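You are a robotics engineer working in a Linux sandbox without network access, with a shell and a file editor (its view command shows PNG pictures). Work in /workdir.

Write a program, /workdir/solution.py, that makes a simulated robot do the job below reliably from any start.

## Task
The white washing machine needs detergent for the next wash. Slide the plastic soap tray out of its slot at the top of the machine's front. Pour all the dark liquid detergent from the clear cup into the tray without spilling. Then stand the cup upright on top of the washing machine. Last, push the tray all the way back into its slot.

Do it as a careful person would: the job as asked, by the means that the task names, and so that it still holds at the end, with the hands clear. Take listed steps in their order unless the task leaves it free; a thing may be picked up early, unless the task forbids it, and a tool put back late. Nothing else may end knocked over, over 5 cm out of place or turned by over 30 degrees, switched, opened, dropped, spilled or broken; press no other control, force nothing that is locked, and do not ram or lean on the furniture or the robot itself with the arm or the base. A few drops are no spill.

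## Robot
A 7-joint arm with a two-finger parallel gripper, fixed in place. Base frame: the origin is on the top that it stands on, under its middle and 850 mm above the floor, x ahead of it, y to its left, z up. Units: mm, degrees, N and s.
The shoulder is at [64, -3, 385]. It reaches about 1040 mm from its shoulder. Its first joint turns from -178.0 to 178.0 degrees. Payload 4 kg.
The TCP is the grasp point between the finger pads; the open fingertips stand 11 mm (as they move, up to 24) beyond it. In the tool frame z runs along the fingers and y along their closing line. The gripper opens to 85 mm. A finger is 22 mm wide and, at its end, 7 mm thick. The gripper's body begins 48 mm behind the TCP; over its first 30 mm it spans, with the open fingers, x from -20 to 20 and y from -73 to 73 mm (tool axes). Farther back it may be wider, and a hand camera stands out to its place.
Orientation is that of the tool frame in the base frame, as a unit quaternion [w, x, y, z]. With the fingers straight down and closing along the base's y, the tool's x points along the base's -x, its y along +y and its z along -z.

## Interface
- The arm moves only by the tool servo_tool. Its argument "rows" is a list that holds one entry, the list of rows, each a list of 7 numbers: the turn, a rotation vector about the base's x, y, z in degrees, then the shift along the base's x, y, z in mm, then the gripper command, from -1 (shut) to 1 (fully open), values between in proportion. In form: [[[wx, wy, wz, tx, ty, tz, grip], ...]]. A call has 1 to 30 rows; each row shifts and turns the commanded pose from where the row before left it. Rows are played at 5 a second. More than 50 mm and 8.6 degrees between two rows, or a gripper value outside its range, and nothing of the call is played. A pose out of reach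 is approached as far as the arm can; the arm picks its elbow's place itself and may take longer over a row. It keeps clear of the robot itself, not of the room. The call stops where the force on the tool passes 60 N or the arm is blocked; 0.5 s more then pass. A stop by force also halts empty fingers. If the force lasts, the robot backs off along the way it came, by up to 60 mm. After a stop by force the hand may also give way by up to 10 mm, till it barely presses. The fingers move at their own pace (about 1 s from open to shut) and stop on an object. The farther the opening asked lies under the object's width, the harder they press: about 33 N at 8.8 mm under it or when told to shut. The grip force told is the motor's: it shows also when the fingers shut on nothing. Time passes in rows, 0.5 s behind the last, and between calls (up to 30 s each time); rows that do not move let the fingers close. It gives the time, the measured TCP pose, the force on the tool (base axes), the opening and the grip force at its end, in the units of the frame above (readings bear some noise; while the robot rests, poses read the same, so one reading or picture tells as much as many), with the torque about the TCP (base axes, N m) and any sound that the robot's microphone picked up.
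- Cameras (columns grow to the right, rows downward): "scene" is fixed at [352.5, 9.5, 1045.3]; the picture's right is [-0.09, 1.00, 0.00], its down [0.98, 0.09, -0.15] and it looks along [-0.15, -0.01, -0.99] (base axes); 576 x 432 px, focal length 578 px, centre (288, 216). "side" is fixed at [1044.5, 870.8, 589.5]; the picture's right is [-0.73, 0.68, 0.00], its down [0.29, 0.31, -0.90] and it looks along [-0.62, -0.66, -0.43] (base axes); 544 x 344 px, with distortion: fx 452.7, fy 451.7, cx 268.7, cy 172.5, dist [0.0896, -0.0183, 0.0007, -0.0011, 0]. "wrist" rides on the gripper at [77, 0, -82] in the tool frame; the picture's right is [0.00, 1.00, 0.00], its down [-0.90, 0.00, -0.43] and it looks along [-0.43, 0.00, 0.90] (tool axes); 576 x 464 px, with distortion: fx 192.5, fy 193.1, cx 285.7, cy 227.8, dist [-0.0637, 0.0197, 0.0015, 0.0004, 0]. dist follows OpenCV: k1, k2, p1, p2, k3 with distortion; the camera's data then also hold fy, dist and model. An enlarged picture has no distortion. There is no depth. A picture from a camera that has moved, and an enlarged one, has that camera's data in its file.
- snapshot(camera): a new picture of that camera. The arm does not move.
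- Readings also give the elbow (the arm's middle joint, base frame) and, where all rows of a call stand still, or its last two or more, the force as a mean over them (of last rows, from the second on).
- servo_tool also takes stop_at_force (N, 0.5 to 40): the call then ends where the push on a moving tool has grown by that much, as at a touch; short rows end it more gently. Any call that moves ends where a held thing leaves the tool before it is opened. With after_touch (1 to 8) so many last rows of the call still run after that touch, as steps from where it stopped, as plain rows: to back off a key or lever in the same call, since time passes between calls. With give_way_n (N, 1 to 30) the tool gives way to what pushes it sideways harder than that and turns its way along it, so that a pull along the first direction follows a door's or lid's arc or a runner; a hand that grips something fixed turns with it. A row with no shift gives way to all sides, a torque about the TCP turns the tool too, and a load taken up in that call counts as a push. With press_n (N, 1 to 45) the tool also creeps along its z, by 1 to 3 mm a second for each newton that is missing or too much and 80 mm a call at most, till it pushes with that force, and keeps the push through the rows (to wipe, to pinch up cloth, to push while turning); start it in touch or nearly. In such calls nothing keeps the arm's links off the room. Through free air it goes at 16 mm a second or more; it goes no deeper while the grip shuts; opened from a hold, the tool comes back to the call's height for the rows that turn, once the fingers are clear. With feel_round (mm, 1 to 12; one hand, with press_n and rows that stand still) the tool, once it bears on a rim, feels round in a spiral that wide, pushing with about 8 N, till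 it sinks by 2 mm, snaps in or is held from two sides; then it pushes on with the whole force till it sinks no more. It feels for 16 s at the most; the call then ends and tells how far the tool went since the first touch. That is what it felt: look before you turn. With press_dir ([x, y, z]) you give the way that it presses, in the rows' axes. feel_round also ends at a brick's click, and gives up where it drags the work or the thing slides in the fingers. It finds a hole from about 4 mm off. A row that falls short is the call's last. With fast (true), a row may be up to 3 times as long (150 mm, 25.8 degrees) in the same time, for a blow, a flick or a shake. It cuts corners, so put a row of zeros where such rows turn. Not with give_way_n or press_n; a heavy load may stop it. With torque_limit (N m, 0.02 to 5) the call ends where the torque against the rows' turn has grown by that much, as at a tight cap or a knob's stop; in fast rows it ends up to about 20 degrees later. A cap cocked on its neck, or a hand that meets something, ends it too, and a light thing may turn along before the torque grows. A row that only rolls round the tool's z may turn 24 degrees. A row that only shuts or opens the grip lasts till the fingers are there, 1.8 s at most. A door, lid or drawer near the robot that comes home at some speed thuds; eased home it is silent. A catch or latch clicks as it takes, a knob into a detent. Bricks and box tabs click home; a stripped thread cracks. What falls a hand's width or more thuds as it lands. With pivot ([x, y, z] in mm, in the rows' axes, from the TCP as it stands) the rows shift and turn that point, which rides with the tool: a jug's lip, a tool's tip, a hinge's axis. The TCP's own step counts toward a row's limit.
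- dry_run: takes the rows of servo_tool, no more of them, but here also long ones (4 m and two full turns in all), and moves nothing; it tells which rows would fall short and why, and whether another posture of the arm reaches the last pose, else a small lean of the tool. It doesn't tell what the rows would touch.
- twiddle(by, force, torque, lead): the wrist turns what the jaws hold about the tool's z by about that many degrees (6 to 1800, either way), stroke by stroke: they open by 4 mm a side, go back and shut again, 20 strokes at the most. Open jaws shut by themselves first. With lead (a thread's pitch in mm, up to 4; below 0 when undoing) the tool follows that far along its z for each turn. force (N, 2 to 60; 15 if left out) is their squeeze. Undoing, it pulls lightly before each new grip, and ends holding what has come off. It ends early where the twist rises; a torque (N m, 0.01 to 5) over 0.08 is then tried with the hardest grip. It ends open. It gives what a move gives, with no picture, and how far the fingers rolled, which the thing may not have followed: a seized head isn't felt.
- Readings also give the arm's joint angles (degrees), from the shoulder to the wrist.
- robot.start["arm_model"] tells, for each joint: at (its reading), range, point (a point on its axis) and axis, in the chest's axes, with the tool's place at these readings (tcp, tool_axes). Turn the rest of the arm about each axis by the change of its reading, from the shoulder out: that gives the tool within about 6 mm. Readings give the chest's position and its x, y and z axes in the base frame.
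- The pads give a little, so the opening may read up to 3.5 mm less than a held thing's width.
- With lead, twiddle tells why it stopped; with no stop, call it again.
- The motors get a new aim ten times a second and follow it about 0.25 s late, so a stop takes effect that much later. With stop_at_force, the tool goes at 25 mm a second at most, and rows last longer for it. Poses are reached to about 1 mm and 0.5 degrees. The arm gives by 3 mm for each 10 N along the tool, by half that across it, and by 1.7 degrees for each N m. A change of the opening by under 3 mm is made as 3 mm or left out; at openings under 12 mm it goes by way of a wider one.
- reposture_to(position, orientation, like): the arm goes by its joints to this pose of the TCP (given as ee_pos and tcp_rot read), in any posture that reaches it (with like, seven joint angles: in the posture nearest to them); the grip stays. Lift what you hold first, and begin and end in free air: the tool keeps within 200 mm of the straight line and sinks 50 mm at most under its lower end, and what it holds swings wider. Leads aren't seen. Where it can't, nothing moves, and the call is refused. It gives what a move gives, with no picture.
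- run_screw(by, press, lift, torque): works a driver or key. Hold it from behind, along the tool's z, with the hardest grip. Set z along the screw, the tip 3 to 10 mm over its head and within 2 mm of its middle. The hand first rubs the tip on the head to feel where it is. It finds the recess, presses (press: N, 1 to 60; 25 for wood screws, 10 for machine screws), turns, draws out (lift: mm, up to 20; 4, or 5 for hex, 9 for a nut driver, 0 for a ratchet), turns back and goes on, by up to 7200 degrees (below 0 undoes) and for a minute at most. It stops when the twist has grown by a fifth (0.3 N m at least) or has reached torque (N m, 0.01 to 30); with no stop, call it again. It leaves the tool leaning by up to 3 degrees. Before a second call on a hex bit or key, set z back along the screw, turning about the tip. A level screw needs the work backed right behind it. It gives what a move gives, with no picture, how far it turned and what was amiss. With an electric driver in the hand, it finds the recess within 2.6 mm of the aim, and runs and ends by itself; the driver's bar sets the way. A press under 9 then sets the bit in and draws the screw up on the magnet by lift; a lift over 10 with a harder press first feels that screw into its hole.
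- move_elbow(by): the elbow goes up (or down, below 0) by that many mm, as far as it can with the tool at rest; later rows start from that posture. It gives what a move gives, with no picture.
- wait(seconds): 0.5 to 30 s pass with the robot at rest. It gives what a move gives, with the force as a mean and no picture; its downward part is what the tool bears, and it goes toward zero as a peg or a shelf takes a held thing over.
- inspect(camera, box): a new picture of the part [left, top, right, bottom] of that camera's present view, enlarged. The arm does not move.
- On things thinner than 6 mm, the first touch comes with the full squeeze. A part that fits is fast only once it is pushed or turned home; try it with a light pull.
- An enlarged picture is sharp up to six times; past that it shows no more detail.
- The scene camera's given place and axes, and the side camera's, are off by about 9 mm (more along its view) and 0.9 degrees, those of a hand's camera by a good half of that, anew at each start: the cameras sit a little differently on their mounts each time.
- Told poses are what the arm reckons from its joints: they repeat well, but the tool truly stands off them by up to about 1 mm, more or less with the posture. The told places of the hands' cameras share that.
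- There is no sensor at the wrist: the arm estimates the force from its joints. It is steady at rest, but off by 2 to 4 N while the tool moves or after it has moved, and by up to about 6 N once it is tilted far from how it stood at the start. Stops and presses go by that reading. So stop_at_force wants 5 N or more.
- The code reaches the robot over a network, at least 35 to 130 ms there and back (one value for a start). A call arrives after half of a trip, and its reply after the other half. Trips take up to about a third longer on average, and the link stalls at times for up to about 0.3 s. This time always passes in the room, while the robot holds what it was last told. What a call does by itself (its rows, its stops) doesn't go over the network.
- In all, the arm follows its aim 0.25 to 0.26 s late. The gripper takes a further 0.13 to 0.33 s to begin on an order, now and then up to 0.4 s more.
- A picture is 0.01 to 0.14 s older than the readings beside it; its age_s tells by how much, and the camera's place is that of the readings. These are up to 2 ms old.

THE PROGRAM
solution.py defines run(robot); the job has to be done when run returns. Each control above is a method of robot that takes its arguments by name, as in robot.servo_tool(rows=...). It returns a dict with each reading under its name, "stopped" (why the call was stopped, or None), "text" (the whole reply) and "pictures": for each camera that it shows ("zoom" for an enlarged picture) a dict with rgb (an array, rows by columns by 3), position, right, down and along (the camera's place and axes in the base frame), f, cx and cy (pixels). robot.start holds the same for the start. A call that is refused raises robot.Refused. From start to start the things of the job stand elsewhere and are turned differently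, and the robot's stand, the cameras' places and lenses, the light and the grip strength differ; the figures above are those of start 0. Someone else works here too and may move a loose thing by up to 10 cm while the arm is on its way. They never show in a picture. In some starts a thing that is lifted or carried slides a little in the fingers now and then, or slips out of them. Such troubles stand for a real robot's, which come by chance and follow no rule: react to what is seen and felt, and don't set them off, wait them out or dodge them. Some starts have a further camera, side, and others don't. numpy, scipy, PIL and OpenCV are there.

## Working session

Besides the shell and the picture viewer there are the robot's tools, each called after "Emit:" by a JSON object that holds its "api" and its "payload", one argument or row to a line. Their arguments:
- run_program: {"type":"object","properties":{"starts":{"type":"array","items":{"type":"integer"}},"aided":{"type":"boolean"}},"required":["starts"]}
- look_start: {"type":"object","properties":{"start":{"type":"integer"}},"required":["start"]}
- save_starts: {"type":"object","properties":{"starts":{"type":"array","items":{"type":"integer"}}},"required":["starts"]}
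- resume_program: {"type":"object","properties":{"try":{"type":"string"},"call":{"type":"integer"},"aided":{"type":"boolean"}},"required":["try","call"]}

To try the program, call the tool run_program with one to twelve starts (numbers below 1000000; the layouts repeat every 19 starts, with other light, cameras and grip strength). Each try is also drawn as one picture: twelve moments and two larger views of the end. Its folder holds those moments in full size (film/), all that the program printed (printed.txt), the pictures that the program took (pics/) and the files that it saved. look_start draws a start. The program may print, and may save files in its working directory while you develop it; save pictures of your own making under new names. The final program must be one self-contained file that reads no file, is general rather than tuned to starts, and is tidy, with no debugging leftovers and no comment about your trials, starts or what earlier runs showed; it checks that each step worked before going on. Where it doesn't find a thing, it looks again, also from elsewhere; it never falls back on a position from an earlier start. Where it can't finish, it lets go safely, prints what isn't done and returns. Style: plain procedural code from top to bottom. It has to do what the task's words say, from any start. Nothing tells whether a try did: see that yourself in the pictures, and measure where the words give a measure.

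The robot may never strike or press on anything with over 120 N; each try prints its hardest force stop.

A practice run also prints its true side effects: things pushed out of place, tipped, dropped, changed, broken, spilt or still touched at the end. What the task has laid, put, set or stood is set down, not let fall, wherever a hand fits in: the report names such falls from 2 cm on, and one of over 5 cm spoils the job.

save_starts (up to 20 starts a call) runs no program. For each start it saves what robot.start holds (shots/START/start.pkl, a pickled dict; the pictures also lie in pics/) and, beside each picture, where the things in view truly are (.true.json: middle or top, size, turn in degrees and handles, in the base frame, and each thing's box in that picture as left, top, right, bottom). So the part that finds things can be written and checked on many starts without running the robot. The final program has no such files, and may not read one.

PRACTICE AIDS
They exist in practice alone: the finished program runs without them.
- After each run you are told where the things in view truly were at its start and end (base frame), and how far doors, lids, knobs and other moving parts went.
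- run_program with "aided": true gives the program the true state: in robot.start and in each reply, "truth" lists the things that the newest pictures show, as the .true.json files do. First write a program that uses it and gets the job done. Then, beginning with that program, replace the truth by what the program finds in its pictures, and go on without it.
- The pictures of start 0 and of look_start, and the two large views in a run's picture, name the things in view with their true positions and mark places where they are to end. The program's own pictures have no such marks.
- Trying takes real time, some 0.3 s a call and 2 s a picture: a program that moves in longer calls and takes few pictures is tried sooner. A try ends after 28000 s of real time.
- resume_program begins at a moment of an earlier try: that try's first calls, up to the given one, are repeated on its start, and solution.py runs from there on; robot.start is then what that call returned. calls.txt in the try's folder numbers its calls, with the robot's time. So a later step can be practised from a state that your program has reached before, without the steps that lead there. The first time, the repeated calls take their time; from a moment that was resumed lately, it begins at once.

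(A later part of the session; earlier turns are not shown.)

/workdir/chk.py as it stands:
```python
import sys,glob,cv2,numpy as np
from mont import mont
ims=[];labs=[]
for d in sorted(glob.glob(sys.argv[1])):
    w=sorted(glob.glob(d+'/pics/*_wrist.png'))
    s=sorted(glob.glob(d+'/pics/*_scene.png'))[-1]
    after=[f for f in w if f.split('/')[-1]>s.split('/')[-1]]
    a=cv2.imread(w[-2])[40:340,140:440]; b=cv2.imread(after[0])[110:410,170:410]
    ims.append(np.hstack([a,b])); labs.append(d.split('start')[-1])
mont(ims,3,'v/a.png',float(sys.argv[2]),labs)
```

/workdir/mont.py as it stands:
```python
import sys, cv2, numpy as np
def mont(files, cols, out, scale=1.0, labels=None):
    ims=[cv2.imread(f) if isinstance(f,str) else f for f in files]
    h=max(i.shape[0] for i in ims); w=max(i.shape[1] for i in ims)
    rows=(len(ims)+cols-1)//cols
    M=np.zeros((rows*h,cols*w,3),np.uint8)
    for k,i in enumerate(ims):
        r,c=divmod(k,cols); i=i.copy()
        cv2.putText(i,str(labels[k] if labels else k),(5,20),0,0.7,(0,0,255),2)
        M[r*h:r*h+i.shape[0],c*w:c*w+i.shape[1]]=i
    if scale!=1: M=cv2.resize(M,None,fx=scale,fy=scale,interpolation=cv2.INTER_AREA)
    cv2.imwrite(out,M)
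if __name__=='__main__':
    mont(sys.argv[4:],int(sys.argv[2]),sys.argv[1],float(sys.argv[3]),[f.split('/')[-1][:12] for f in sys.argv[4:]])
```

View /workdir/v/a.png

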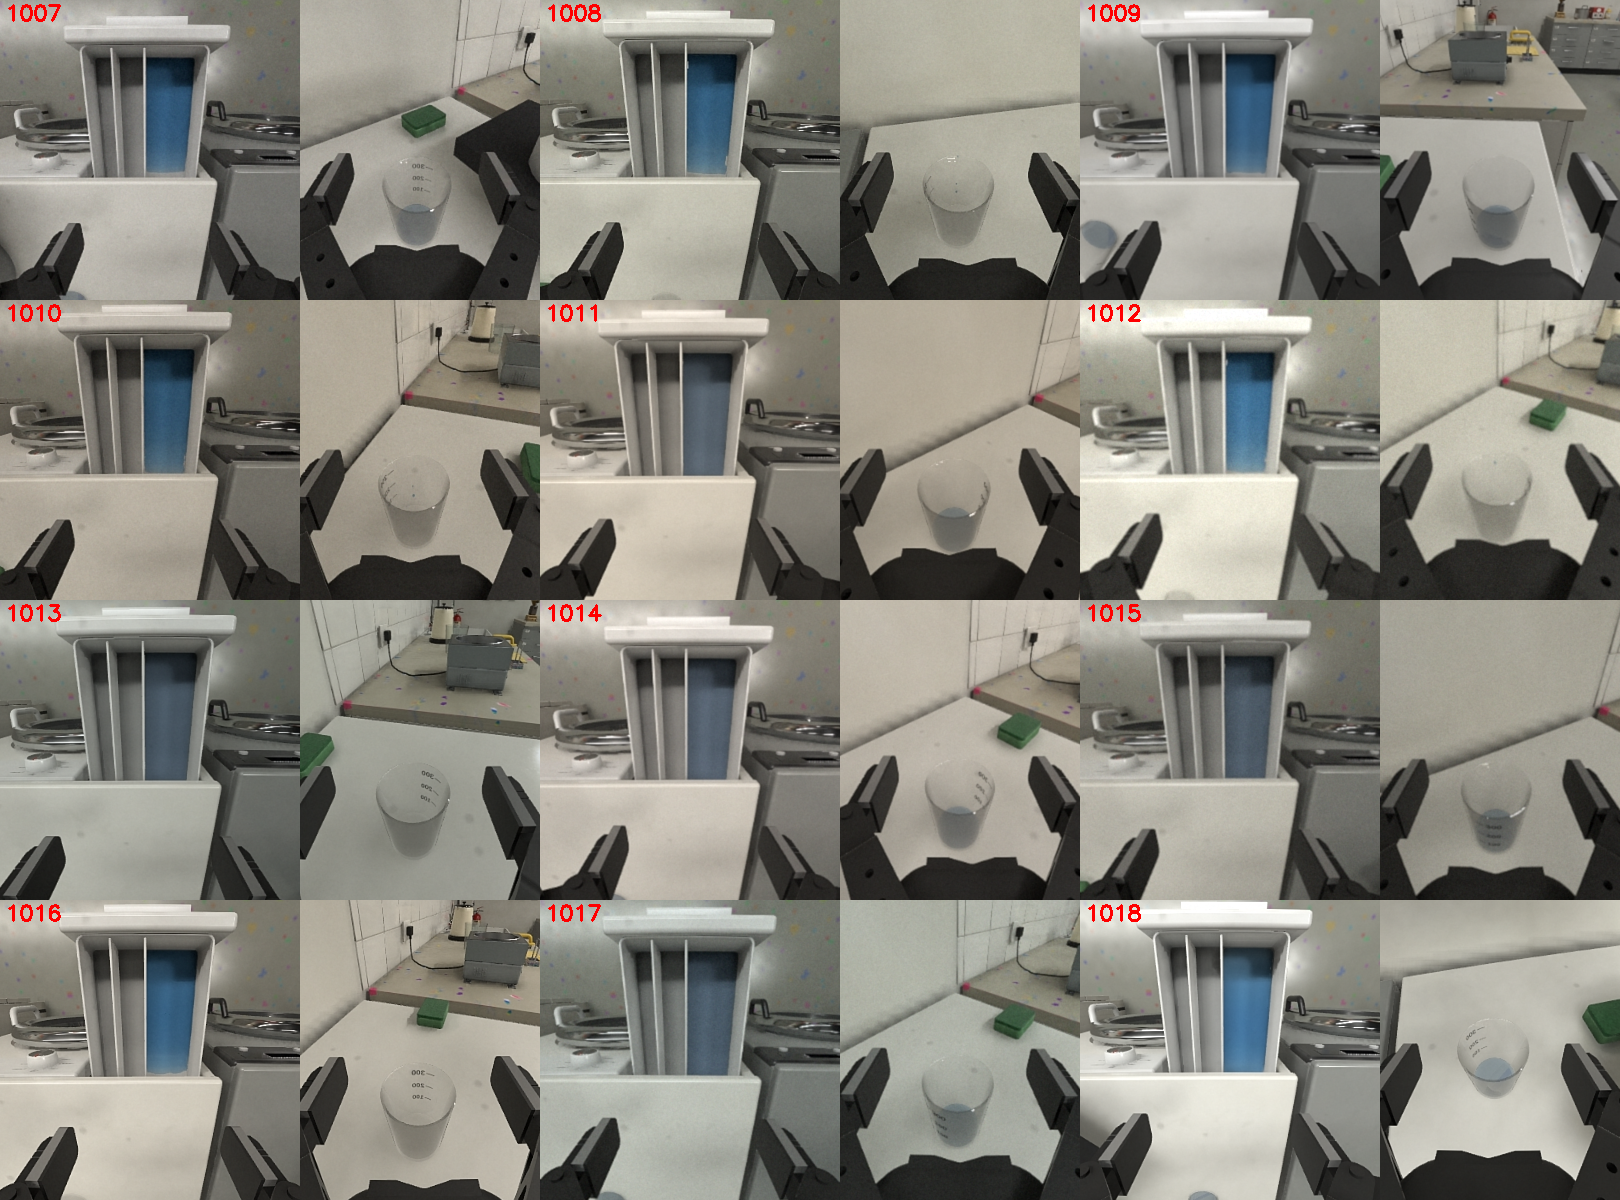

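Emit:
{"api": "run_program", "payload": {
  "starts": [1019,1020,1021,1022,1023,1024,1025,52117,314159,777003,86420,640221]
}}

```text
start 1019: the program ran to its end; ended at 238 s after 105 calls; force stops 0; side effects: none; picture: runs/038_start1019/film.png
truly, at the start (base frame, mm): apron washer soap drawer middle [444.0, 312.0, -80.0], slid to 0.0 (shut 0.0, open 200.0); blending cup middle [185.0, 519.0, 48.0], turned -162.0 degrees; apron washer top top [435.0, 583.0, 0.0], turned 45.0 degrees; apron washer program dial middle [636.0, 375.0, -73.0], turned to -0.0 degrees (shut 0.0, open 315.0)
truly, at the end (base frame, mm): apron washer soap drawer middle [444.0, 312.0, -80.0], slid to 0.0 (shut 0.0, open 200.0); blending cup middle [411.0, 566.0, 48.0], turned 165.0 degrees; apron washer top top [435.0, 583.0, 0.0], turned 45.0 degrees; apron washer program dial middle [636.0, 375.0, -73.0], turned to -0.0 degrees (shut 0.0, open 315.0)
truly, parts that move: apron washer soap drawer slides from 0 (shut) to 200 (open) mm: 0 at the start, 0 to 200 on the way, 0 at the end; apron washer program dial turns from 0 (shut) to 315 (open) degrees: -0 at the start, -0 to -0 on the way, -0 at the end; apron washer door turns from 0 (shut) to 130 (open) degrees: 0 at the start, 0 to 0 on the way, 0 at the end; apron dryer program dial turns from 0 (shut) to 315 (open) degrees: -0 at the start, -0 to -0 on the way, -0 at the end; apron dryer start button slides from 0 (shut) to 2 (open) mm: -0 at the start, -0 to -0 on the way, -0 at the end; apron dryer power button slides from 0 (shut) to 2 (open) mm: -0 at the start, -0 to -0 on the way, -0 at the end; apron washer power button slides from 0 (shut) to 2 (open) mm: -0 at the start, -0 to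 -0 on the way, -0 at the end
The detergent is in the tray, the cup stands on the washer and the tray is shut.

start 1020: the program ran to its end; ended at 236 s after 106 calls; force stops 0; side effects: none; picture: runs/038_start1020/film.png
truly, at the start (base frame, mm): apron washer soap drawer middle [408.0, 277.0, -80.0], slid to 0.0 (shut 0.0, open 200.0); blending cup middle [421.0, 436.0, 48.0], turned 41.0 degrees; apron washer top top [400.0, 548.0, 0.0], turned 45.0 degrees; sponge middle [376.0, 588.0, 16.0]; apron washer program dial middle [601.0, 340.0, -73.0], turned to -0.0 degrees (shut 0.0, open 315.0)
truly, at the end (base frame, mm): apron washer soap drawer middle [408.0, 277.0, -80.0], slid to 0.0 (shut 0.0, open 200.0); blending cup middle [594.0, 479.0, 48.0], turned -9.0 degrees; apron washer top top [400.0, 548.0, 0.0], turned 45.0 degrees; apron washer program dial middle [601.0, 340.0, -73.0], turned to -0.0 degrees (shut 0.0, open 315.0); sponge middle [376.0, 588.0, 16.0]; apron dryer start button middle [354.0, 77.0, -89.0], slid to -0.0 (shut 0.0, open 2.0); apron dryer power button middle [280.0, 3.0, -89.0], slid to -0.0 (shut 0.0, open 2.0); apron washer power button middle [704.0, 455.0, -89.0], slid to -0.0 (shut 0.0, open 2.0)
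truly, parts that move: apron washer soap drawer slides from 0 (shut) to 200 (open) mm: 0 at the start, 0 to 200 on the way, 0 at the end; apron washer program dial turns from 0 (shut) to 315 (open) degrees: -0 at the start, -0 to -0 on the way, -0 at the end; apron dryer start button slides from 0 (shut) to 2 (open) mm: -0 at the start, -0 to -0 on the way, -0 at the end; apron washer power button slides from 0 (shut) to 2 (open) mm: -0 at the start, -0 to -0 on the way, -0 at the end; apron dryer power button slides from 0 (shut) to 2 (open) mm: -0 at the start, -0 to -0 on the way, -0 at the end; apron washer start button slides from 0 (shut) to 2 (open) mm: -0 at the start, -0 to -0 on the way, -0 at the end; apron dryer program dial turns from 0 (shut) to 315 (open) degrees: -0 at the start, -0 to -0 on the way, -0 at the end; apron washer door turns from 0 (shut) to 130 (open) degrees: 0 at the start, 0 to 0 on the way, 0 at the end
The detergent is in the tray, the cup stands on the washer and the tray is shut.

start 1021: the program ran to its end; ended at 237 s after 107 calls; force stops 0; side effects: none; picture: runs/038_start1021/film.png
truly, at the start (base frame, mm): apron washer soap drawer middle [408.0, 348.0, -80.0], slid to 0.0 (shut 0.0, open 200.0); blending cup middle [537.0, 455.0, 48.0], turned -76.0 degrees; apron washer top top [399.0, 619.0, 0.0], turned 45.0 degrees; apron dryer start button middle [354.0, 148.0, -89.0], slid to -0.0 (shut 0.0, open 2.0); apron washer program dial middle [601.0, 411.0, -73.0], turned to -0.0 degrees (shut 0.0, open 315.0); apron dryer power button middle [280.0, 73.0, -89.0], slid to -0.0 (shut 0.0, open 2.0)
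truly, at the end (base frame, mm): apron washer soap drawer middle [408.0, 348.0, -80.0], slid to 0.0 (shut 0.0, open 200.0); blending cup middle [294.0, 600.0, 48.0], turned -81.0 degrees; apron washer top top [399.0, 619.0, 0.0], turned 45.0 degrees; apron washer program dial middle [601.0, 411.0, -73.0], turned to -0.0 degrees (shut 0.0, open 315.0); apron dryer start button middle [354.0, 148.0, -89.0], slid to -0.0 (shut 0.0, open 2.0); sponge middle [544.0, 658.0, 16.0]; apron dryer power button middle [280.0, 73.0, -89.0], slid to -0.0 (shut 0.0, open 2.0); apron washer power button middle [704.0, 526.0, -89.0], slid to -0.0 (shut 0.0, open 2.0)
truly, parts that move: apron washer soap drawer slides from 0 (shut) to 200 (open) mm: 0 at the start, 0 to 200 on the way, 0 at the end; apron dryer start button slides from 0 (shut) to 2 (open) mm: -0 at the start, -0 to -0 on the way, -0 at the end; apron washer program dial turns from 0 (shut) to 315 (open) degrees: -0 at the start, -0 to -0 on the way, -0 at the end; apron dryer power button slides from 0 (shut) to 2 (open) mm: -0 at the start, -0 to -0 on the way, -0 at the end; apron washer power button slides from 0 (shut) to 2 (open) mm: -0 at the start, -0 to -0 on the way, -0 at the end; apron washer start button slides from 0 (shut) to 2 (open) mm: -0 at the start, -0 to -0 on the way, -0 at the end; apron washer door turns from 0 (shut) to 130 (open) degrees: 0 at the start, 0 to 0 on the way, 0 at the end; apron dryer program dial turns from 0 (shut) to 315 (open) degrees: -0 at the start, -0 to -0 on the way, -0 at the end
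The detergent is in the tray, the cup stands on the washer and the tray is shut.

start 1022: the program ran to its end; ended at 243 s after 106 calls; force stops 0; side effects: none; picture: runs/038_start1022/film.png
truly, at the start (base frame, mm): apron washer soap drawer middle [373.0, 312.0, -80.0], slid to 0.0 (shut 0.0, open 200.0); blending cup middle [440.0, 580.0, 48.0], turned 167.0 degrees; apron washer top top [364.0, 583.0, 0.0], turned 45.0 degrees; apron dryer start button middle [319.0, 112.0, -89.0], slid to -0.0 (shut 0.0, open 2.0)
truly, at the end (base frame, mm): apron washer soap drawer middle [373.0, 312.0, -80.0], slid to 0.0 (shut 0.0, open 200.0); blending cup middle [260.0, 480.0, 48.0], turned -157.0 degrees; apron washer top top [364.0, 583.0, 0.0], turned 45.0 degrees; apron washer program dial middle [565.0, 375.0, -73.0], turned to -0.0 degrees (shut 0.0, open 315.0); sponge middle [401.0, 684.0, 16.0]; apron washer power button middle [669.0, 491.0, -89.0], slid to -0.0 (shut 0.0, open 2.0)
truly, parts that move: apron washer soap drawer slides from 0 (shut) to 200 (open) mm: 0 at the start, 0 to 200 on the way, 0 at the end; apron dryer start button slides from 0 (shut) to 2 (open) mm: -0 at the start, -0 to -0 on the way, -0 at the end; apron dryer power button slides from 0 (shut) to 2 (open) mm: -0 at the start, -0 to -0 on the way, -0 at the end; apron washer program dial turns from 0 (shut) to 315 (open) degrees: -0 at the start, -0 to -0 on the way, -0 at the end; apron washer power button slides from 0 (shut) to 2 (open) mm: -0 at the start, -0 to -0 on the way, -0 at the end; apron washer start button slides from 0 (shut) to 2 (open) mm: -0 at the start, -0 to -0 on the way, -0 at the end; apron washer door turns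 from 0 (shut) to 130 (open) degrees: 0 at the start, 0 to 0 on the way, 0 at the end; apron dryer program dial turns from 0 (shut) to 315 (open) degrees: -0 at the start, -0 to -0 on the way, -0 at the end
The detergent is in the tray, the cup stands on the washer and the tray is shut.

start 1023: the program ran to its end; ended at 236 s after 106 calls; force stops 0; side effects: none; picture: runs/038_start1023/film.png
truly, at the start (base frame, mm): apron washer soap drawer middle [479.0, 277.0, -80.0], slid to 0.0 (shut 0.0, open 200.0); blending cup middle [582.0, 562.0, 48.0], turned 106.0 degrees; apron washer top top [470.0, 548.0, 0.0], turned 45.0 degrees; paint rag middle [108.0, 458.0, 590.0], its own corners [[41.0, 372.0, 448.0], [194.0, 523.0, 445.0], [165.0, 551.0, 504.0], [15.0, 394.0, 505.0]], 11% lying open; sponge middle [464.0, 738.0, 16.0]
truly, at the end (base frame, mm): apron washer soap drawer middle [479.0, 277.0, -80.0], slid to 0.0 (shut 0.0, open 200.0); blending cup middle [492.0, 485.0, 48.0], turned 105.0 degrees; apron washer top top [470.0, 548.0, 0.0], turned 45.0 degrees; apron washer program dial middle [671.0, 340.0, -73.0], turned to -0.0 degrees (shut 0.0, open 315.0); apron dryer start button middle [425.0, 77.0, -89.0], slid to -0.0 (shut 0.0, open 2.0); apron washer power button middle [775.0, 455.0, -89.0], slid to -0.0 (shut 0.0, open 2.0)
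truly, parts that move: apron washer soap drawer slides from 0 (shut) to 200 (open) mm: 0 at the start, 0 to 200 on the way, 0 at the end; apron washer program dial turns from 0 (shut) to 315 (open) degrees: -0 at the start, -0 to -0 on the way, -0 at the end; apron dryer start button slides from 0 (shut) to 2 (open) mm: -0 at the start, -0 to -0 on the way, -0 at the end; apron washer power button slides from 0 (shut) to 2 (open) mm: -0 at the start, -0 to -0 on the way, -0 at the end; apron washer door turns from 0 (shut) to 130 (open) degrees: 0 at the start, 0 to 0 on the way, 0 at the end; apron dryer program dial turns from 0 (shut) to 315 (open) degrees: -0 at the start, -0 to -0 on the way, -0 at the end; apron dryer power button slides from 0 (shut) to 2 (open) mm: -0 at the start, -0 to -0 on the way, -0 at the end; apron washer start button slides from 0 (shut) to 2 (open) mm: -0 at the start, -0 to -0 on the way, -0 at the end
The detergent is in the tray, the cup stands on the washer and the tray is shut.

start 1024: the program ran to its end; ended at 227 s after 104 calls; force stops 0; side effects: none; picture: runs/038_start1024/film.png
truly, at the start (base frame, mm): apron washer soap drawer middle [373.0, 312.0, -80.0], slid to 0.0 (shut 0.0, open 200.0); blending cup middle [333.0, 548.0, 48.0], turned -147.0 degrees; apron washer top top [364.0, 583.0, 0.0], turned 45.0 degrees
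truly, at the end (base frame, mm): apron washer soap drawer middle [373.0, 312.0, -80.0], slid to 0.0 (shut 0.0, open 200.0); blending cup middle [556.0, 519.0, 48.0], turned 133.0 degrees; apron washer top top [364.0, 583.0, 0.0], turned 45.0 degrees; apron washer program dial middle [565.0, 375.0, -73.0], turned to -0.0 degrees (shut 0.0, open 315.0); sponge middle [396.0, 679.0, 16.0]
truly, parts that move: apron washer soap drawer slides from 0 (shut) to 200 (open) mm: 0 at the start, 0 to 200 on the way, 0 at the end; apron dryer start button slides from 0 (shut) to 2 (open) mm: -0 at the start, -0 to -0 on the way, -0 at the end; apron washer program dial turns from 0 (shut) to 315 (open) degrees: -0 at the start, -0 to -0 on the way, -0 at the end; apron washer power button slides from 0 (shut) to 2 (open) mm: -0 at the start, -0 to -0 on the way, -0 at the end; apron washer door turns from 0 (shut) to 130 (open) degrees: 0 at the start, 0 to 0 on the way, 0 at the end; apron dryer program dial turns from 0 (shut) to 315 (open) degrees: -0 at the start, -0 to -0 on the way, -0 at the end; apron dryer power button slides from 0 (shut) to 2 (open) mm: -0 at the start, -0 to -0 on the way, -0 at the end; apron washer start button slides from 0 (shut) to 2 (open) mm: -0 at the start, -0 to -0 on the way, -0 at the end
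The detergent is in the tray, the cup stands on the washer and the tray is shut.

start 1025: the program ran to its end; ended at 230 s after 103 calls; force stops 0; side effects: none; picture: runs/038_start1025/film.png
truly, at the start (base frame, mm): apron washer soap drawer middle [534.0, -93.0, -80.0], slid to 0.0 (shut 0.0, open 200.0); blending cup middle [895.0, -33.0, 48.0], turned -84.0 degrees; apron washer top top [720.0, 105.0, 0.0], turned 0.0 degrees; apron washer program dial middle [715.0, -185.0, -73.0], turned to -0.0 degrees (shut 0.0, open 315.0)
truly, at the end (base frame, mm): apron washer soap drawer middle [534.0, -93.0, -80.0], slid to 0.0 (shut 0.0, open 200.0); blending cup middle [694.0, 111.0, 48.0], turned -38.0 degrees; apron washer top top [720.0, 105.0, 0.0], turned 0.0 degrees; apron washer program dial middle [715.0, -185.0, -73.0], turned to -0.0 degrees (shut 0.0, open 315.0)
truly, parts that move: apron washer soap drawer slides from 0 (shut) to 200 (open) mm: 0 at the start, 0 to 200 on the way, 0 at the end; apron washer program dial turns from 0 (shut) to 315 (open) degrees: -0 at the start, -0 to -0 on the way, -0 at the end; apron washer door turns from 0 (shut) to 130 (open) degrees: 0 at the start, 0 to 0 on the way, 0 at the end; apron dryer program dial turns from 0 (shut) to 315 (open) degrees: -0 at the start, -0 to -0 on the way, -0 at the end; apron dryer start button slides from 0 (shut) to 2 (open) mm: -0 at the start, -0 to -0 on the way, -0 at the end; apron washer power button slides from 0 (shut) to 2 (open) mm: -0 at the start, -0 to -0 on the way, -0 at the end; apron dryer power button slides from 0 (shut) to 2 (open) mm: -0 at the start, -0 to -0 on the way, -0 at the end; apron washer start button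 slides from 0 (shut) to 2 (open) mm: -0 at the start, -0 to -0 on the way, -0 at the end
The detergent is in the tray, the cup stands on the washer and the tray is shut.

start 52117: the program ran to its end; ended at 230 s after 102 calls; force stops 0; side effects: none; picture: runs/038_start52117/film.png
truly, at the start (base frame, mm): apron washer soap drawer middle [366.0, 93.0, -80.0], slid to 0.0 (shut 0.0, open 200.0); blending cup middle [440.0, -266.0, 48.0], turned -2.0 degrees; apron washer top top [180.0, -105.0, 0.0], turned 180.0 degrees; apron washer program dial middle [185.0, 184.0, -73.0], turned to -0.0 degrees (shut 0.0, open 315.0)
truly, at the end (base frame, mm): apron washer soap drawer middle [366.0, 93.0, -80.0], slid to 0.0 (shut 0.0, open 200.0); blending cup middle [208.0, -46.0, 48.0], turned -28.0 degrees; apron washer top top [180.0, -105.0, 0.0], turned 180.0 degrees; apron washer program dial middle [185.0, 184.0, -73.0], turned to -0.0 degrees (shut 0.0, open 315.0)
truly, parts that move: apron washer soap drawer slides from 0 (shut) to 200 (open) mm: 0 at the start, 0 to 200 on the way, 0 at the end; apron washer program dial turns from 0 (shut) to 315 (open) degrees: -0 at the start, -0 to -0 on the way, -0 at the end; apron dryer program dial turns from 0 (shut) to 315 (open) degrees: -0 at the start, -0 to -0 on the way, -0 at the end; apron washer door turns from 0 (shut) to 130 (open) degrees: 0 at the start, 0 to 0 on the way, 0 at the end; apron dryer start button slides from 0 (shut) to 2 (open) mm: -0 at the start, -0 to -0 on the way, -0 at the end; apron dryer power button slides from 0 (shut) to 2 (open) mm: -0 at the start, -0 to -0 on the way, -0 at the end; apron washer power button slides from 0 (shut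) to 2 (open) mm: -0 at the start, -0 to -0 on the way, -0 at the end; apron washer start button slides from 0 (shut) to 2 (open) mm: -0 at the start, -0 to -0 on the way, -0 at the end
The detergent is in the tray, the cup stands on the washer and the tray is shut.

start 314159: the program ran to its end; ended at 235 s after 105 calls; force stops 0; side effects: none; picture: runs/038_start314159/film.png
truly, at the start (base frame, mm): apron washer soap drawer middle [408.0, 277.0, -80.0], slid to 0.0 (shut 0.0, open 200.0); blending cup middle [421.0, 436.0, 48.0], turned 41.0 degrees; apron washer top top [399.0, 548.0, 0.0], turned 45.0 degrees; sponge middle [376.0, 588.0, 16.0]; apron washer program dial middle [601.0, 340.0, -73.0], turned to -0.0 degrees (shut 0.0, open 315.0)
truly, at the end (base frame, mm): apron washer soap drawer middle [408.0, 277.0, -80.0], slid to 0.0 (shut 0.0, open 200.0); blending cup middle [590.0, 479.0, 48.0], turned -7.0 degrees; apron washer top top [399.0, 548.0, 0.0], turned 45.0 degrees; apron washer program dial middle [601.0, 340.0, -73.0], turned to -0.0 degrees (shut 0.0, open 315.0); sponge middle [376.0, 588.0, 16.0]; apron dryer start button middle [354.0, 77.0, -89.0], slid to -0.0 (shut 0.0, open 2.0); apron dryer power button middle [280.0, 3.0, -89.0], slid to -0.0 (shut 0.0, open 2.0); apron washer power button middle [704.0, 455.0, -89.0], slid to -0.0 (shut 0.0, open 2.0)
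truly, parts that move: apron washer soap drawer slides from 0 (shut) to 200 (open) mm: 0 at the start, 0 to 200 on the way, 0 at the end; apron washer program dial turns from 0 (shut) to 315 (open) degrees: -0 at the start, -0 to -0 on the way, -0 at the end; apron dryer start button slides from 0 (shut) to 2 (open) mm: -0 at the start, -0 to -0 on the way, -0 at the end; apron dryer power button slides from 0 (shut) to 2 (open) mm: -0 at the start, -0 to -0 on the way, -0 at the end; apron washer power button slides from 0 (shut) to 2 (open) mm: -0 at the start, -0 to -0 on the way, -0 at the end; apron washer start button slides from 0 (shut) to 2 (open) mm: -0 at the start, -0 to -0 on the way, -0 at the end; apron dryer program dial turns from 0 (shut) to 315 (open) degrees: -0 at the start, -0 to -0 on the way, -0 at the end; apron washer door turns from 0 (shut) to 130 (open) degrees: 0 at the start, 0 to 0 on the way, 0 at the end
The detergent is in the tray, the cup stands on the washer and the tray is shut.

start 777003: the program ran to its end; ended at 221 s after 100 calls; force stops 0; side effects: none; picture: runs/038_start777003/film.png
truly, at the start (base frame, mm): apron washer soap drawer middle [373.0, 312.0, -80.0], slid to 0.0 (shut 0.0, open 200.0); blending cup middle [333.0, 548.0, 48.0], turned -147.0 degrees; apron washer top top [364.0, 583.0, 0.0], turned 45.0 degrees; apron dryer start button middle [319.0, 112.0, -89.0], slid to -0.0 (shut 0.0, open 2.0)
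truly, at the end (base frame, mm): apron washer soap drawer middle [373.0, 312.0, -80.0], slid to 0.0 (shut 0.0, open 200.0); blending cup middle [259.0, 475.0, 48.0], turned -143.0 degrees; apron washer top top [364.0, 583.0, 0.0], turned 45.0 degrees; apron washer program dial middle [565.0, 375.0, -73.0], turned to -0.0 degrees (shut 0.0, open 315.0); apron dryer start button middle [319.0, 112.0, -89.0], slid to -0.0 (shut 0.0, open 2.0); sponge middle [396.0, 679.0, 16.0]; apron dryer power button middle [245.0, 38.0, -89.0], slid to -0.0 (shut 0.0, open 2.0); apron washer power button middle [669.0, 491.0, -89.0], slid to -0.0 (shut 0.0, open 2.0)
truly, parts that move: apron washer soap drawer slides from 0 (shut) to 200 (open) mm: 0 at the start, 0 to 200 on the way, 0 at the end; apron dryer start button slides from 0 (shut) to 2 (open) mm: -0 at the start, -0 to -0 on the way, -0 at the end; apron washer program dial turns from 0 (shut) to 315 (open) degrees: -0 at the start, -0 to -0 on the way, -0 at the end; apron dryer power button slides from 0 (shut) to 2 (open) mm: -0 at the start, -0 to -0 on the way, -0 at the end; apron washer power button slides from 0 (shut) to 2 (open) mm: -0 at the start, -0 to -0 on the way, -0 at the end; apron washer start button slides from 0 (shut) to 2 (open) mm: -0 at the start, -0 to -0 on the way, -0 at the end; apron washer door turns from 0 (shut) to 130 (open) degrees: 0 at the start, 0 to 0 on the way, 0 at the end; apron dryer program dial turns from 0 (shut) to 315 (open) degrees: -0 at the start, -0 to -0 on the way, -0 at the end
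The detergent is in the tray, the cup stands on the washer and the tray is shut.

start 86420: the program ran to its end; ended at 236 s after 106 calls; force stops 0; side effects: none; picture: runs/038_start86420/film.png
truly, at the start (base frame, mm): apron washer soap drawer middle [373.0, 312.0, -80.0], slid to 0.0 (shut 0.0, open 200.0); blending cup middle [252.0, 400.0, 48.0], turned 28.0 degrees; apron washer top top [364.0, 583.0, 0.0], turned 45.0 degrees; apron dryer start button middle [319.0, 112.0, -89.0], slid to -0.0 (shut 0.0, open 2.0)
truly, at the end (base frame, mm): apron washer soap drawer middle [373.0, 312.0, -80.0], slid to 0.0 (shut 0.0, open 200.0); blending cup middle [217.0, 609.0, 48.0], turned 7.0 degrees; apron washer top top [364.0, 583.0, 0.0], turned 45.0 degrees; apron washer program dial middle [565.0, 375.0, -73.0], turned to -0.0 degrees (shut 0.0, open 315.0); apron dryer start button middle [319.0, 112.0, -89.0], slid to -0.0 (shut 0.0, open 2.0); sponge middle [483.0, 649.0, 16.0]; apron dryer power button middle [245.0, 38.0, -89.0], slid to -0.0 (shut 0.0, open 2.0); apron washer power button middle [669.0, 491.0, -89.0], slid to -0.0 (shut 0.0, open 2.0)
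truly, parts that move: apron washer soap drawer slides from 0 (shut) to 200 (open) mm: 0 at the start, 0 to 200 on the way, 0 at the end; apron dryer start button slides from 0 (shut) to 2 (open) mm: -0 at the start, -0 to -0 on the way, -0 at the end; apron washer program dial turns from 0 (shut) to 315 (open) degrees: -0 at the start, -0 to -0 on the way, -0 at the end; apron dryer power button slides from 0 (shut) to 2 (open) mm: -0 at the start, -0 to -0 on the way, -0 at the end; apron washer power button slides from 0 (shut) to 2 (open) mm: -0 at the start, -0 to -0 on the way, -0 at the end; apron washer start button slides from 0 (shut) to 2 (open) mm: -0 at the start, -0 to -0 on the way, -0 at the end; apron washer door turns from 0 (shut) to 130 (open) degrees: 0 at the start, 0 to 0 on the way, 0 at the end; apron dryer program dial turns from 0 (shut) to 315 (open) degrees: -0 at the start, -0 to -0 on the way, -0 at the end
The detergent is in the tray, the cup stands on the washer and the tray is shut.

start 640221: the program ran to its end; ended at 234 s after 106 calls; force stops 0; side effects: none; picture: runs/038_start640221/film.png
truly, at the start (base frame, mm): apron washer soap drawer middle [479.0, 277.0, -80.0], slid to 0.0 (shut 0.0, open 200.0); blending cup middle [582.0, 562.0, 48.0], turned 106.0 degrees; apron washer top top [470.0, 548.0, 0.0], turned 45.0 degrees; apron washer program dial middle [671.0, 340.0, -73.0], turned to -0.0 degrees (shut 0.0, open 315.0)
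truly, at the end (base frame, mm): apron washer soap drawer middle [479.0, 277.0, -80.0], slid to 0.0 (shut 0.0, open 200.0); blending cup middle [488.0, 487.0, 48.0], turned 105.0 degrees; apron washer top top [470.0, 548.0, 0.0], turned 45.0 degrees; apron washer program dial middle [671.0, 340.0, -73.0], turned to -0.0 degrees (shut 0.0, open 315.0); apron washer power button middle [775.0, 455.0, -89.0], slid to -0.0 (shut 0.0, open 2.0)
truly, parts that move: apron washer soap drawer slides from 0 (shut) to 200 (open) mm: 0 at the start, 0 to 200 on the way, 0 at the end; apron washer program dial turns from 0 (shut) to 315 (open) degrees: -0 at the start, -0 to -0 on the way, -0 at the end; apron washer power button slides from 0 (shut) to 2 (open) mm: -0 at the start, -0 to -0 on the way, -0 at the end; apron washer door turns from 0 (shut) to 130 (open) degrees: 0 at the start, 0 to 0 on the way, 0 at the end; apron dryer program dial turns from 0 (shut) to 315 (open) degrees: -0 at the start, -0 to -0 on the way, -0 at the end; apron dryer power button slides from 0 (shut) to 2 (open) mm: -0 at the start, -0 to -0 on the way, -0 at the end; apron dryer start button slides from 0 (shut) to 2 (open) mm: -0 at the start, -0 to -0 on the way, -0 at the end; apron washer start button slides from 0 (shut) to 2 (open) mm: -0 at the start, -0 to -0 on the way, -0 at the end
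The detergent is in the tray, the cup stands on the washer and the tray is shut.
```

```bash
cd /workdir && python3 chk.py 'runs/038_start*' 1.0; for d in runs/03[78]_start*; do echo -n "${d#*start}:$(grep -c wait $d/calls.txt)w/$(ls $d/pics/*_wrist.png | wc -l)p "; done; echo; grep -c "pour/set_opening\|stand_cup/set_opening" runs/03[05]_start*/log.txt | sed 's/runs.//;s/.log.txt//' | tr '\n' ' '; cmp solution.py runs/038_start1019/solution.py && echo same; grep -n "open(\|pickle\|truth\|DEBUG\|import " solution.py
```

```text
1007:1w/13p 1008:1w/12p 1009:1w/12p 1010:1w/12p 1011:1w/12p 1012:1w/12p 1013:1w/12p 1014:1w/12p 1015:1w/12p 1016:1w/12p 1017:1w/12p 1018:1w/14p 1019:1w/12p 1020:1w/12p 1021:1w/12p 1022:1w/12p 1023:1w/12p 1024:1w/12p 1025:1w/12p 314159:1w/12p 52117:1w/12p 640221:1w/12p 777003:1w/12p 86420:1w/12p 
030_start102:1 030_start104:1 030_start105:1 030_start107:1 030_start108:1 030_start109:1 030_start110:3 030_start49:1 035_start190:1 035_start191:1 035_start192:1 035_start193:1 035_start194:1 035_start195:1 035_start196:1 035_start198:1 035_start201:1 035_start206:1 035_start207:1 035_start208:1 same
7:from itertools import product
9:import numpy as np
10:from scipy import ndimage
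11:from scipy.spatial.transform import Rotation
```

View /workdir/v/a.png

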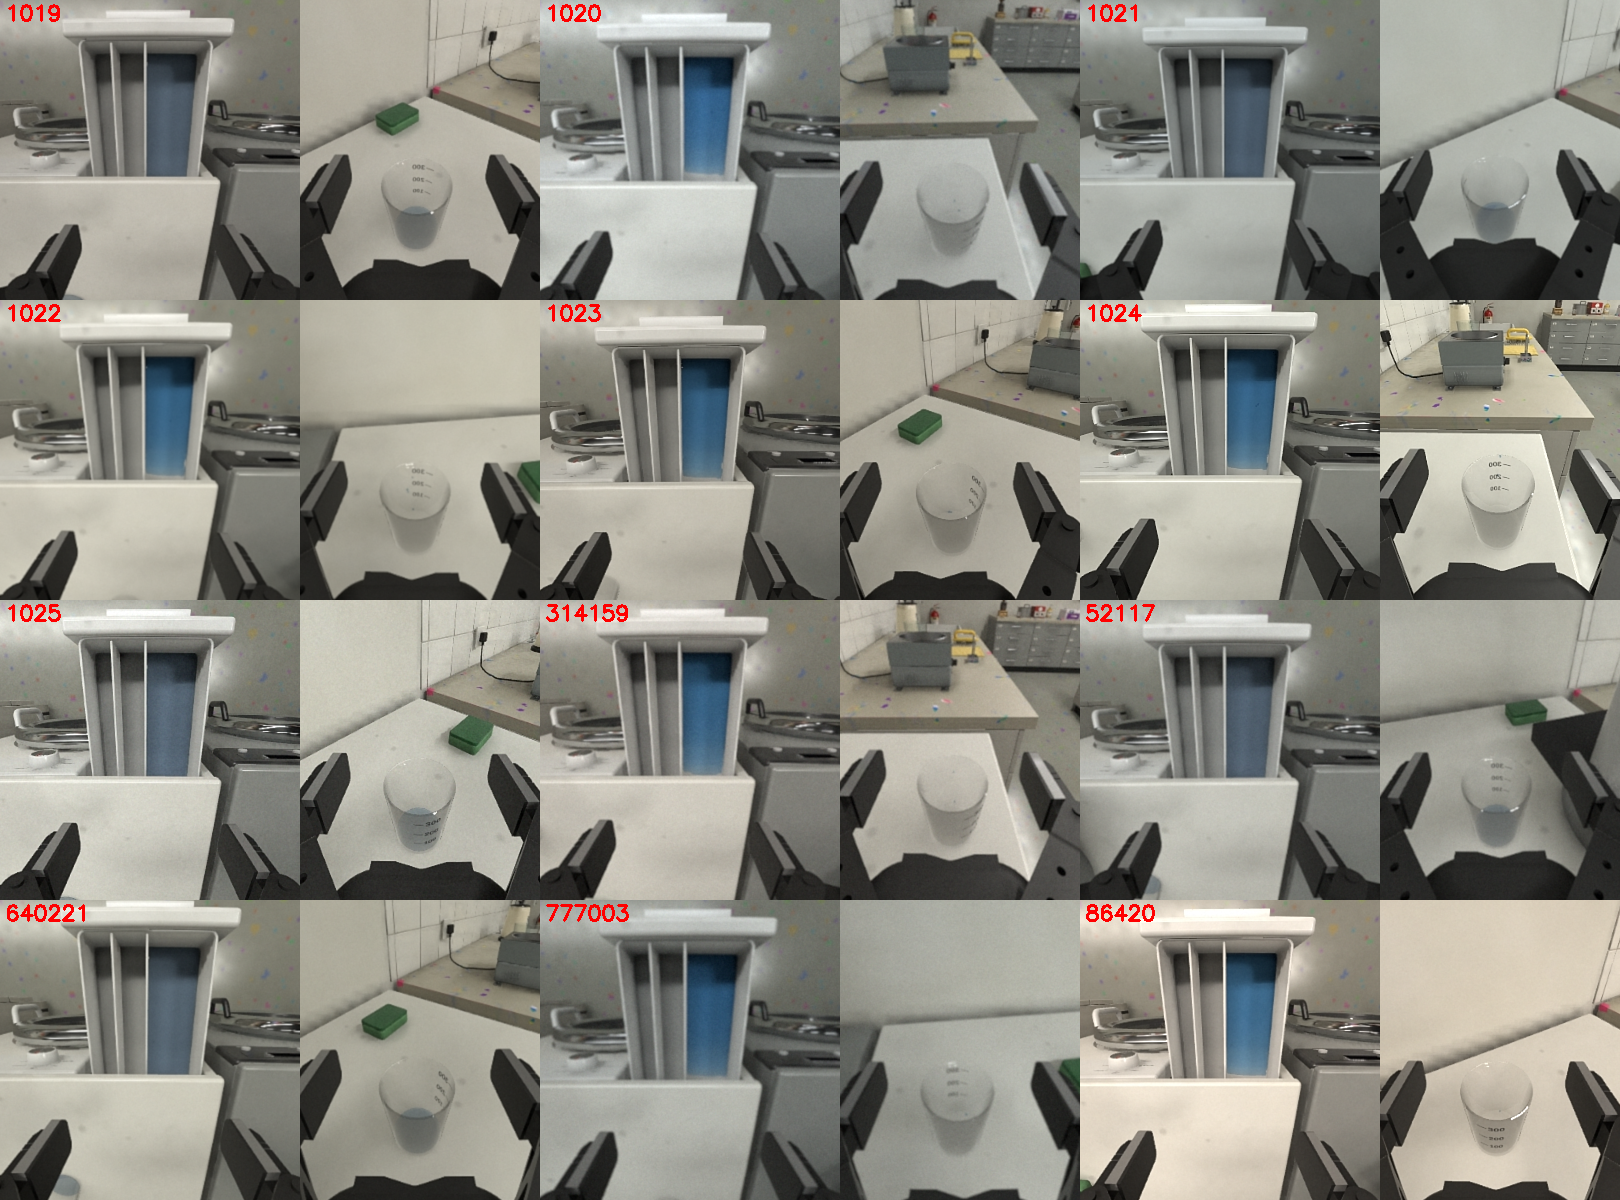

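```bash
cd /workdir && python3 - <<'E'
import glob
from mont import mont
fs=sorted(glob.glob('runs/037_start1018/pics/*_wrist.png'))[1:7]+sorted(glob.glob('runs/037_start1007/pics/*_wrist.png'))[:6]
mont(fs,6,'v/a.png',0.48,[f.split('start')[1][:4]+' '+f.split('/')[-1][:3] for f in fs])
E
ls runs/037_start1018/pics/*.png | xargs -n1 basename | tr '\n' ' '; echo; ls runs/037_start1008/pics/*.png | xargs -n1 basename | tr '\n' ' '; echo; for d in runs/*; do grep -H "Stopped" $d/printed.txt 2>/dev/null | cut -c1-150; done
```

```text
000_scene.png 000_side.png 000_wrist.png 006_wrist.png 030_wrist.png 052_wrist.png 071_wrist.png 073_scene.png 075_wrist.png 084_wrist.png 087_wrist.png 091_wrist.png 094_wrist.png 117_scene.png 124_wrist.png 126_wrist.png 134_wrist.png 152_wrist.png 
000_scene.png 000_side.png 000_wrist.png 006_wrist.png 030_wrist.png 048_wrist.png 050_scene.png 059_wrist.png 063_wrist.png 066_wrist.png 070_wrist.png 093_scene.png 100_wrist.png 102_wrist.png 111_wrist.png 129_wrist.png 
runs/028_start11/printed.txt:fit_tray (13.5, 0.67); fit_tray (7.5, 0.63); fit_tray (15.0, 0.7); fit_tray (9.5, 0.62); fit_tray (15.5, 0.68); fit_tray 
runs/028_start30/printed.txt:fit_tray (14.5, 0.67); fit_tray (13.0, 0.72); fit_tray (11.5, 0.7); fit_tray (10.0, 0.64); fit_tray (8.5, 0.61); fit_tray
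runs/029_start49/printed.txt:fit_tray (9.0, 0.69); fit_tray (23.0, 0.86); fit_tray (64.5, 0.79); fit_tray (200.0, 0.58); Stopped: the arm has no clear
```

View /workdir/v/a.png

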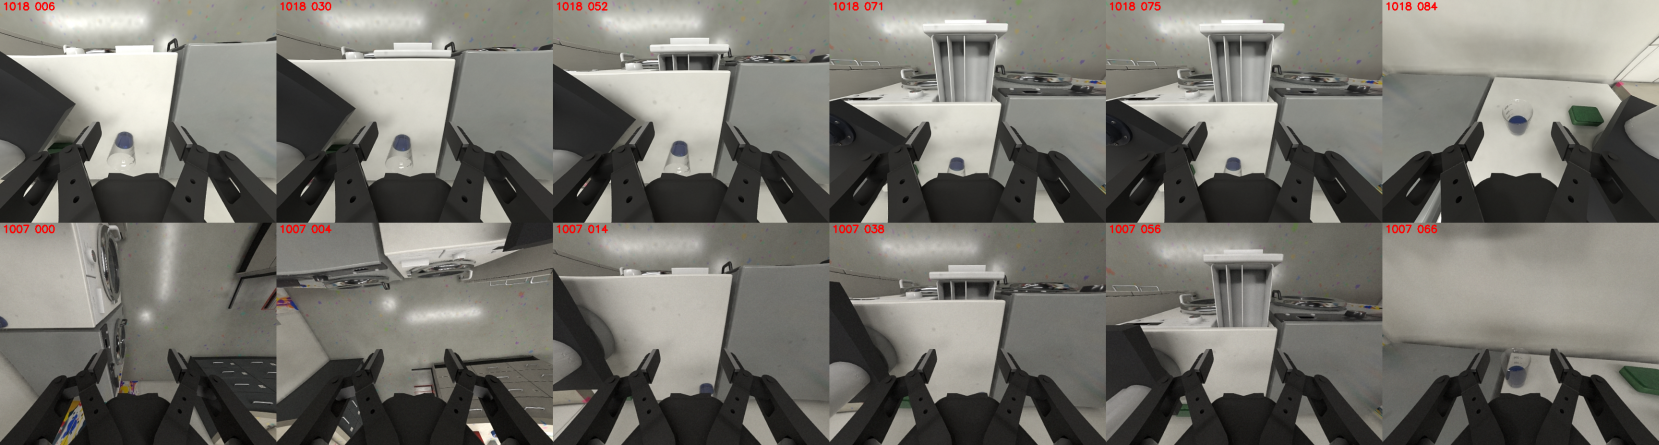

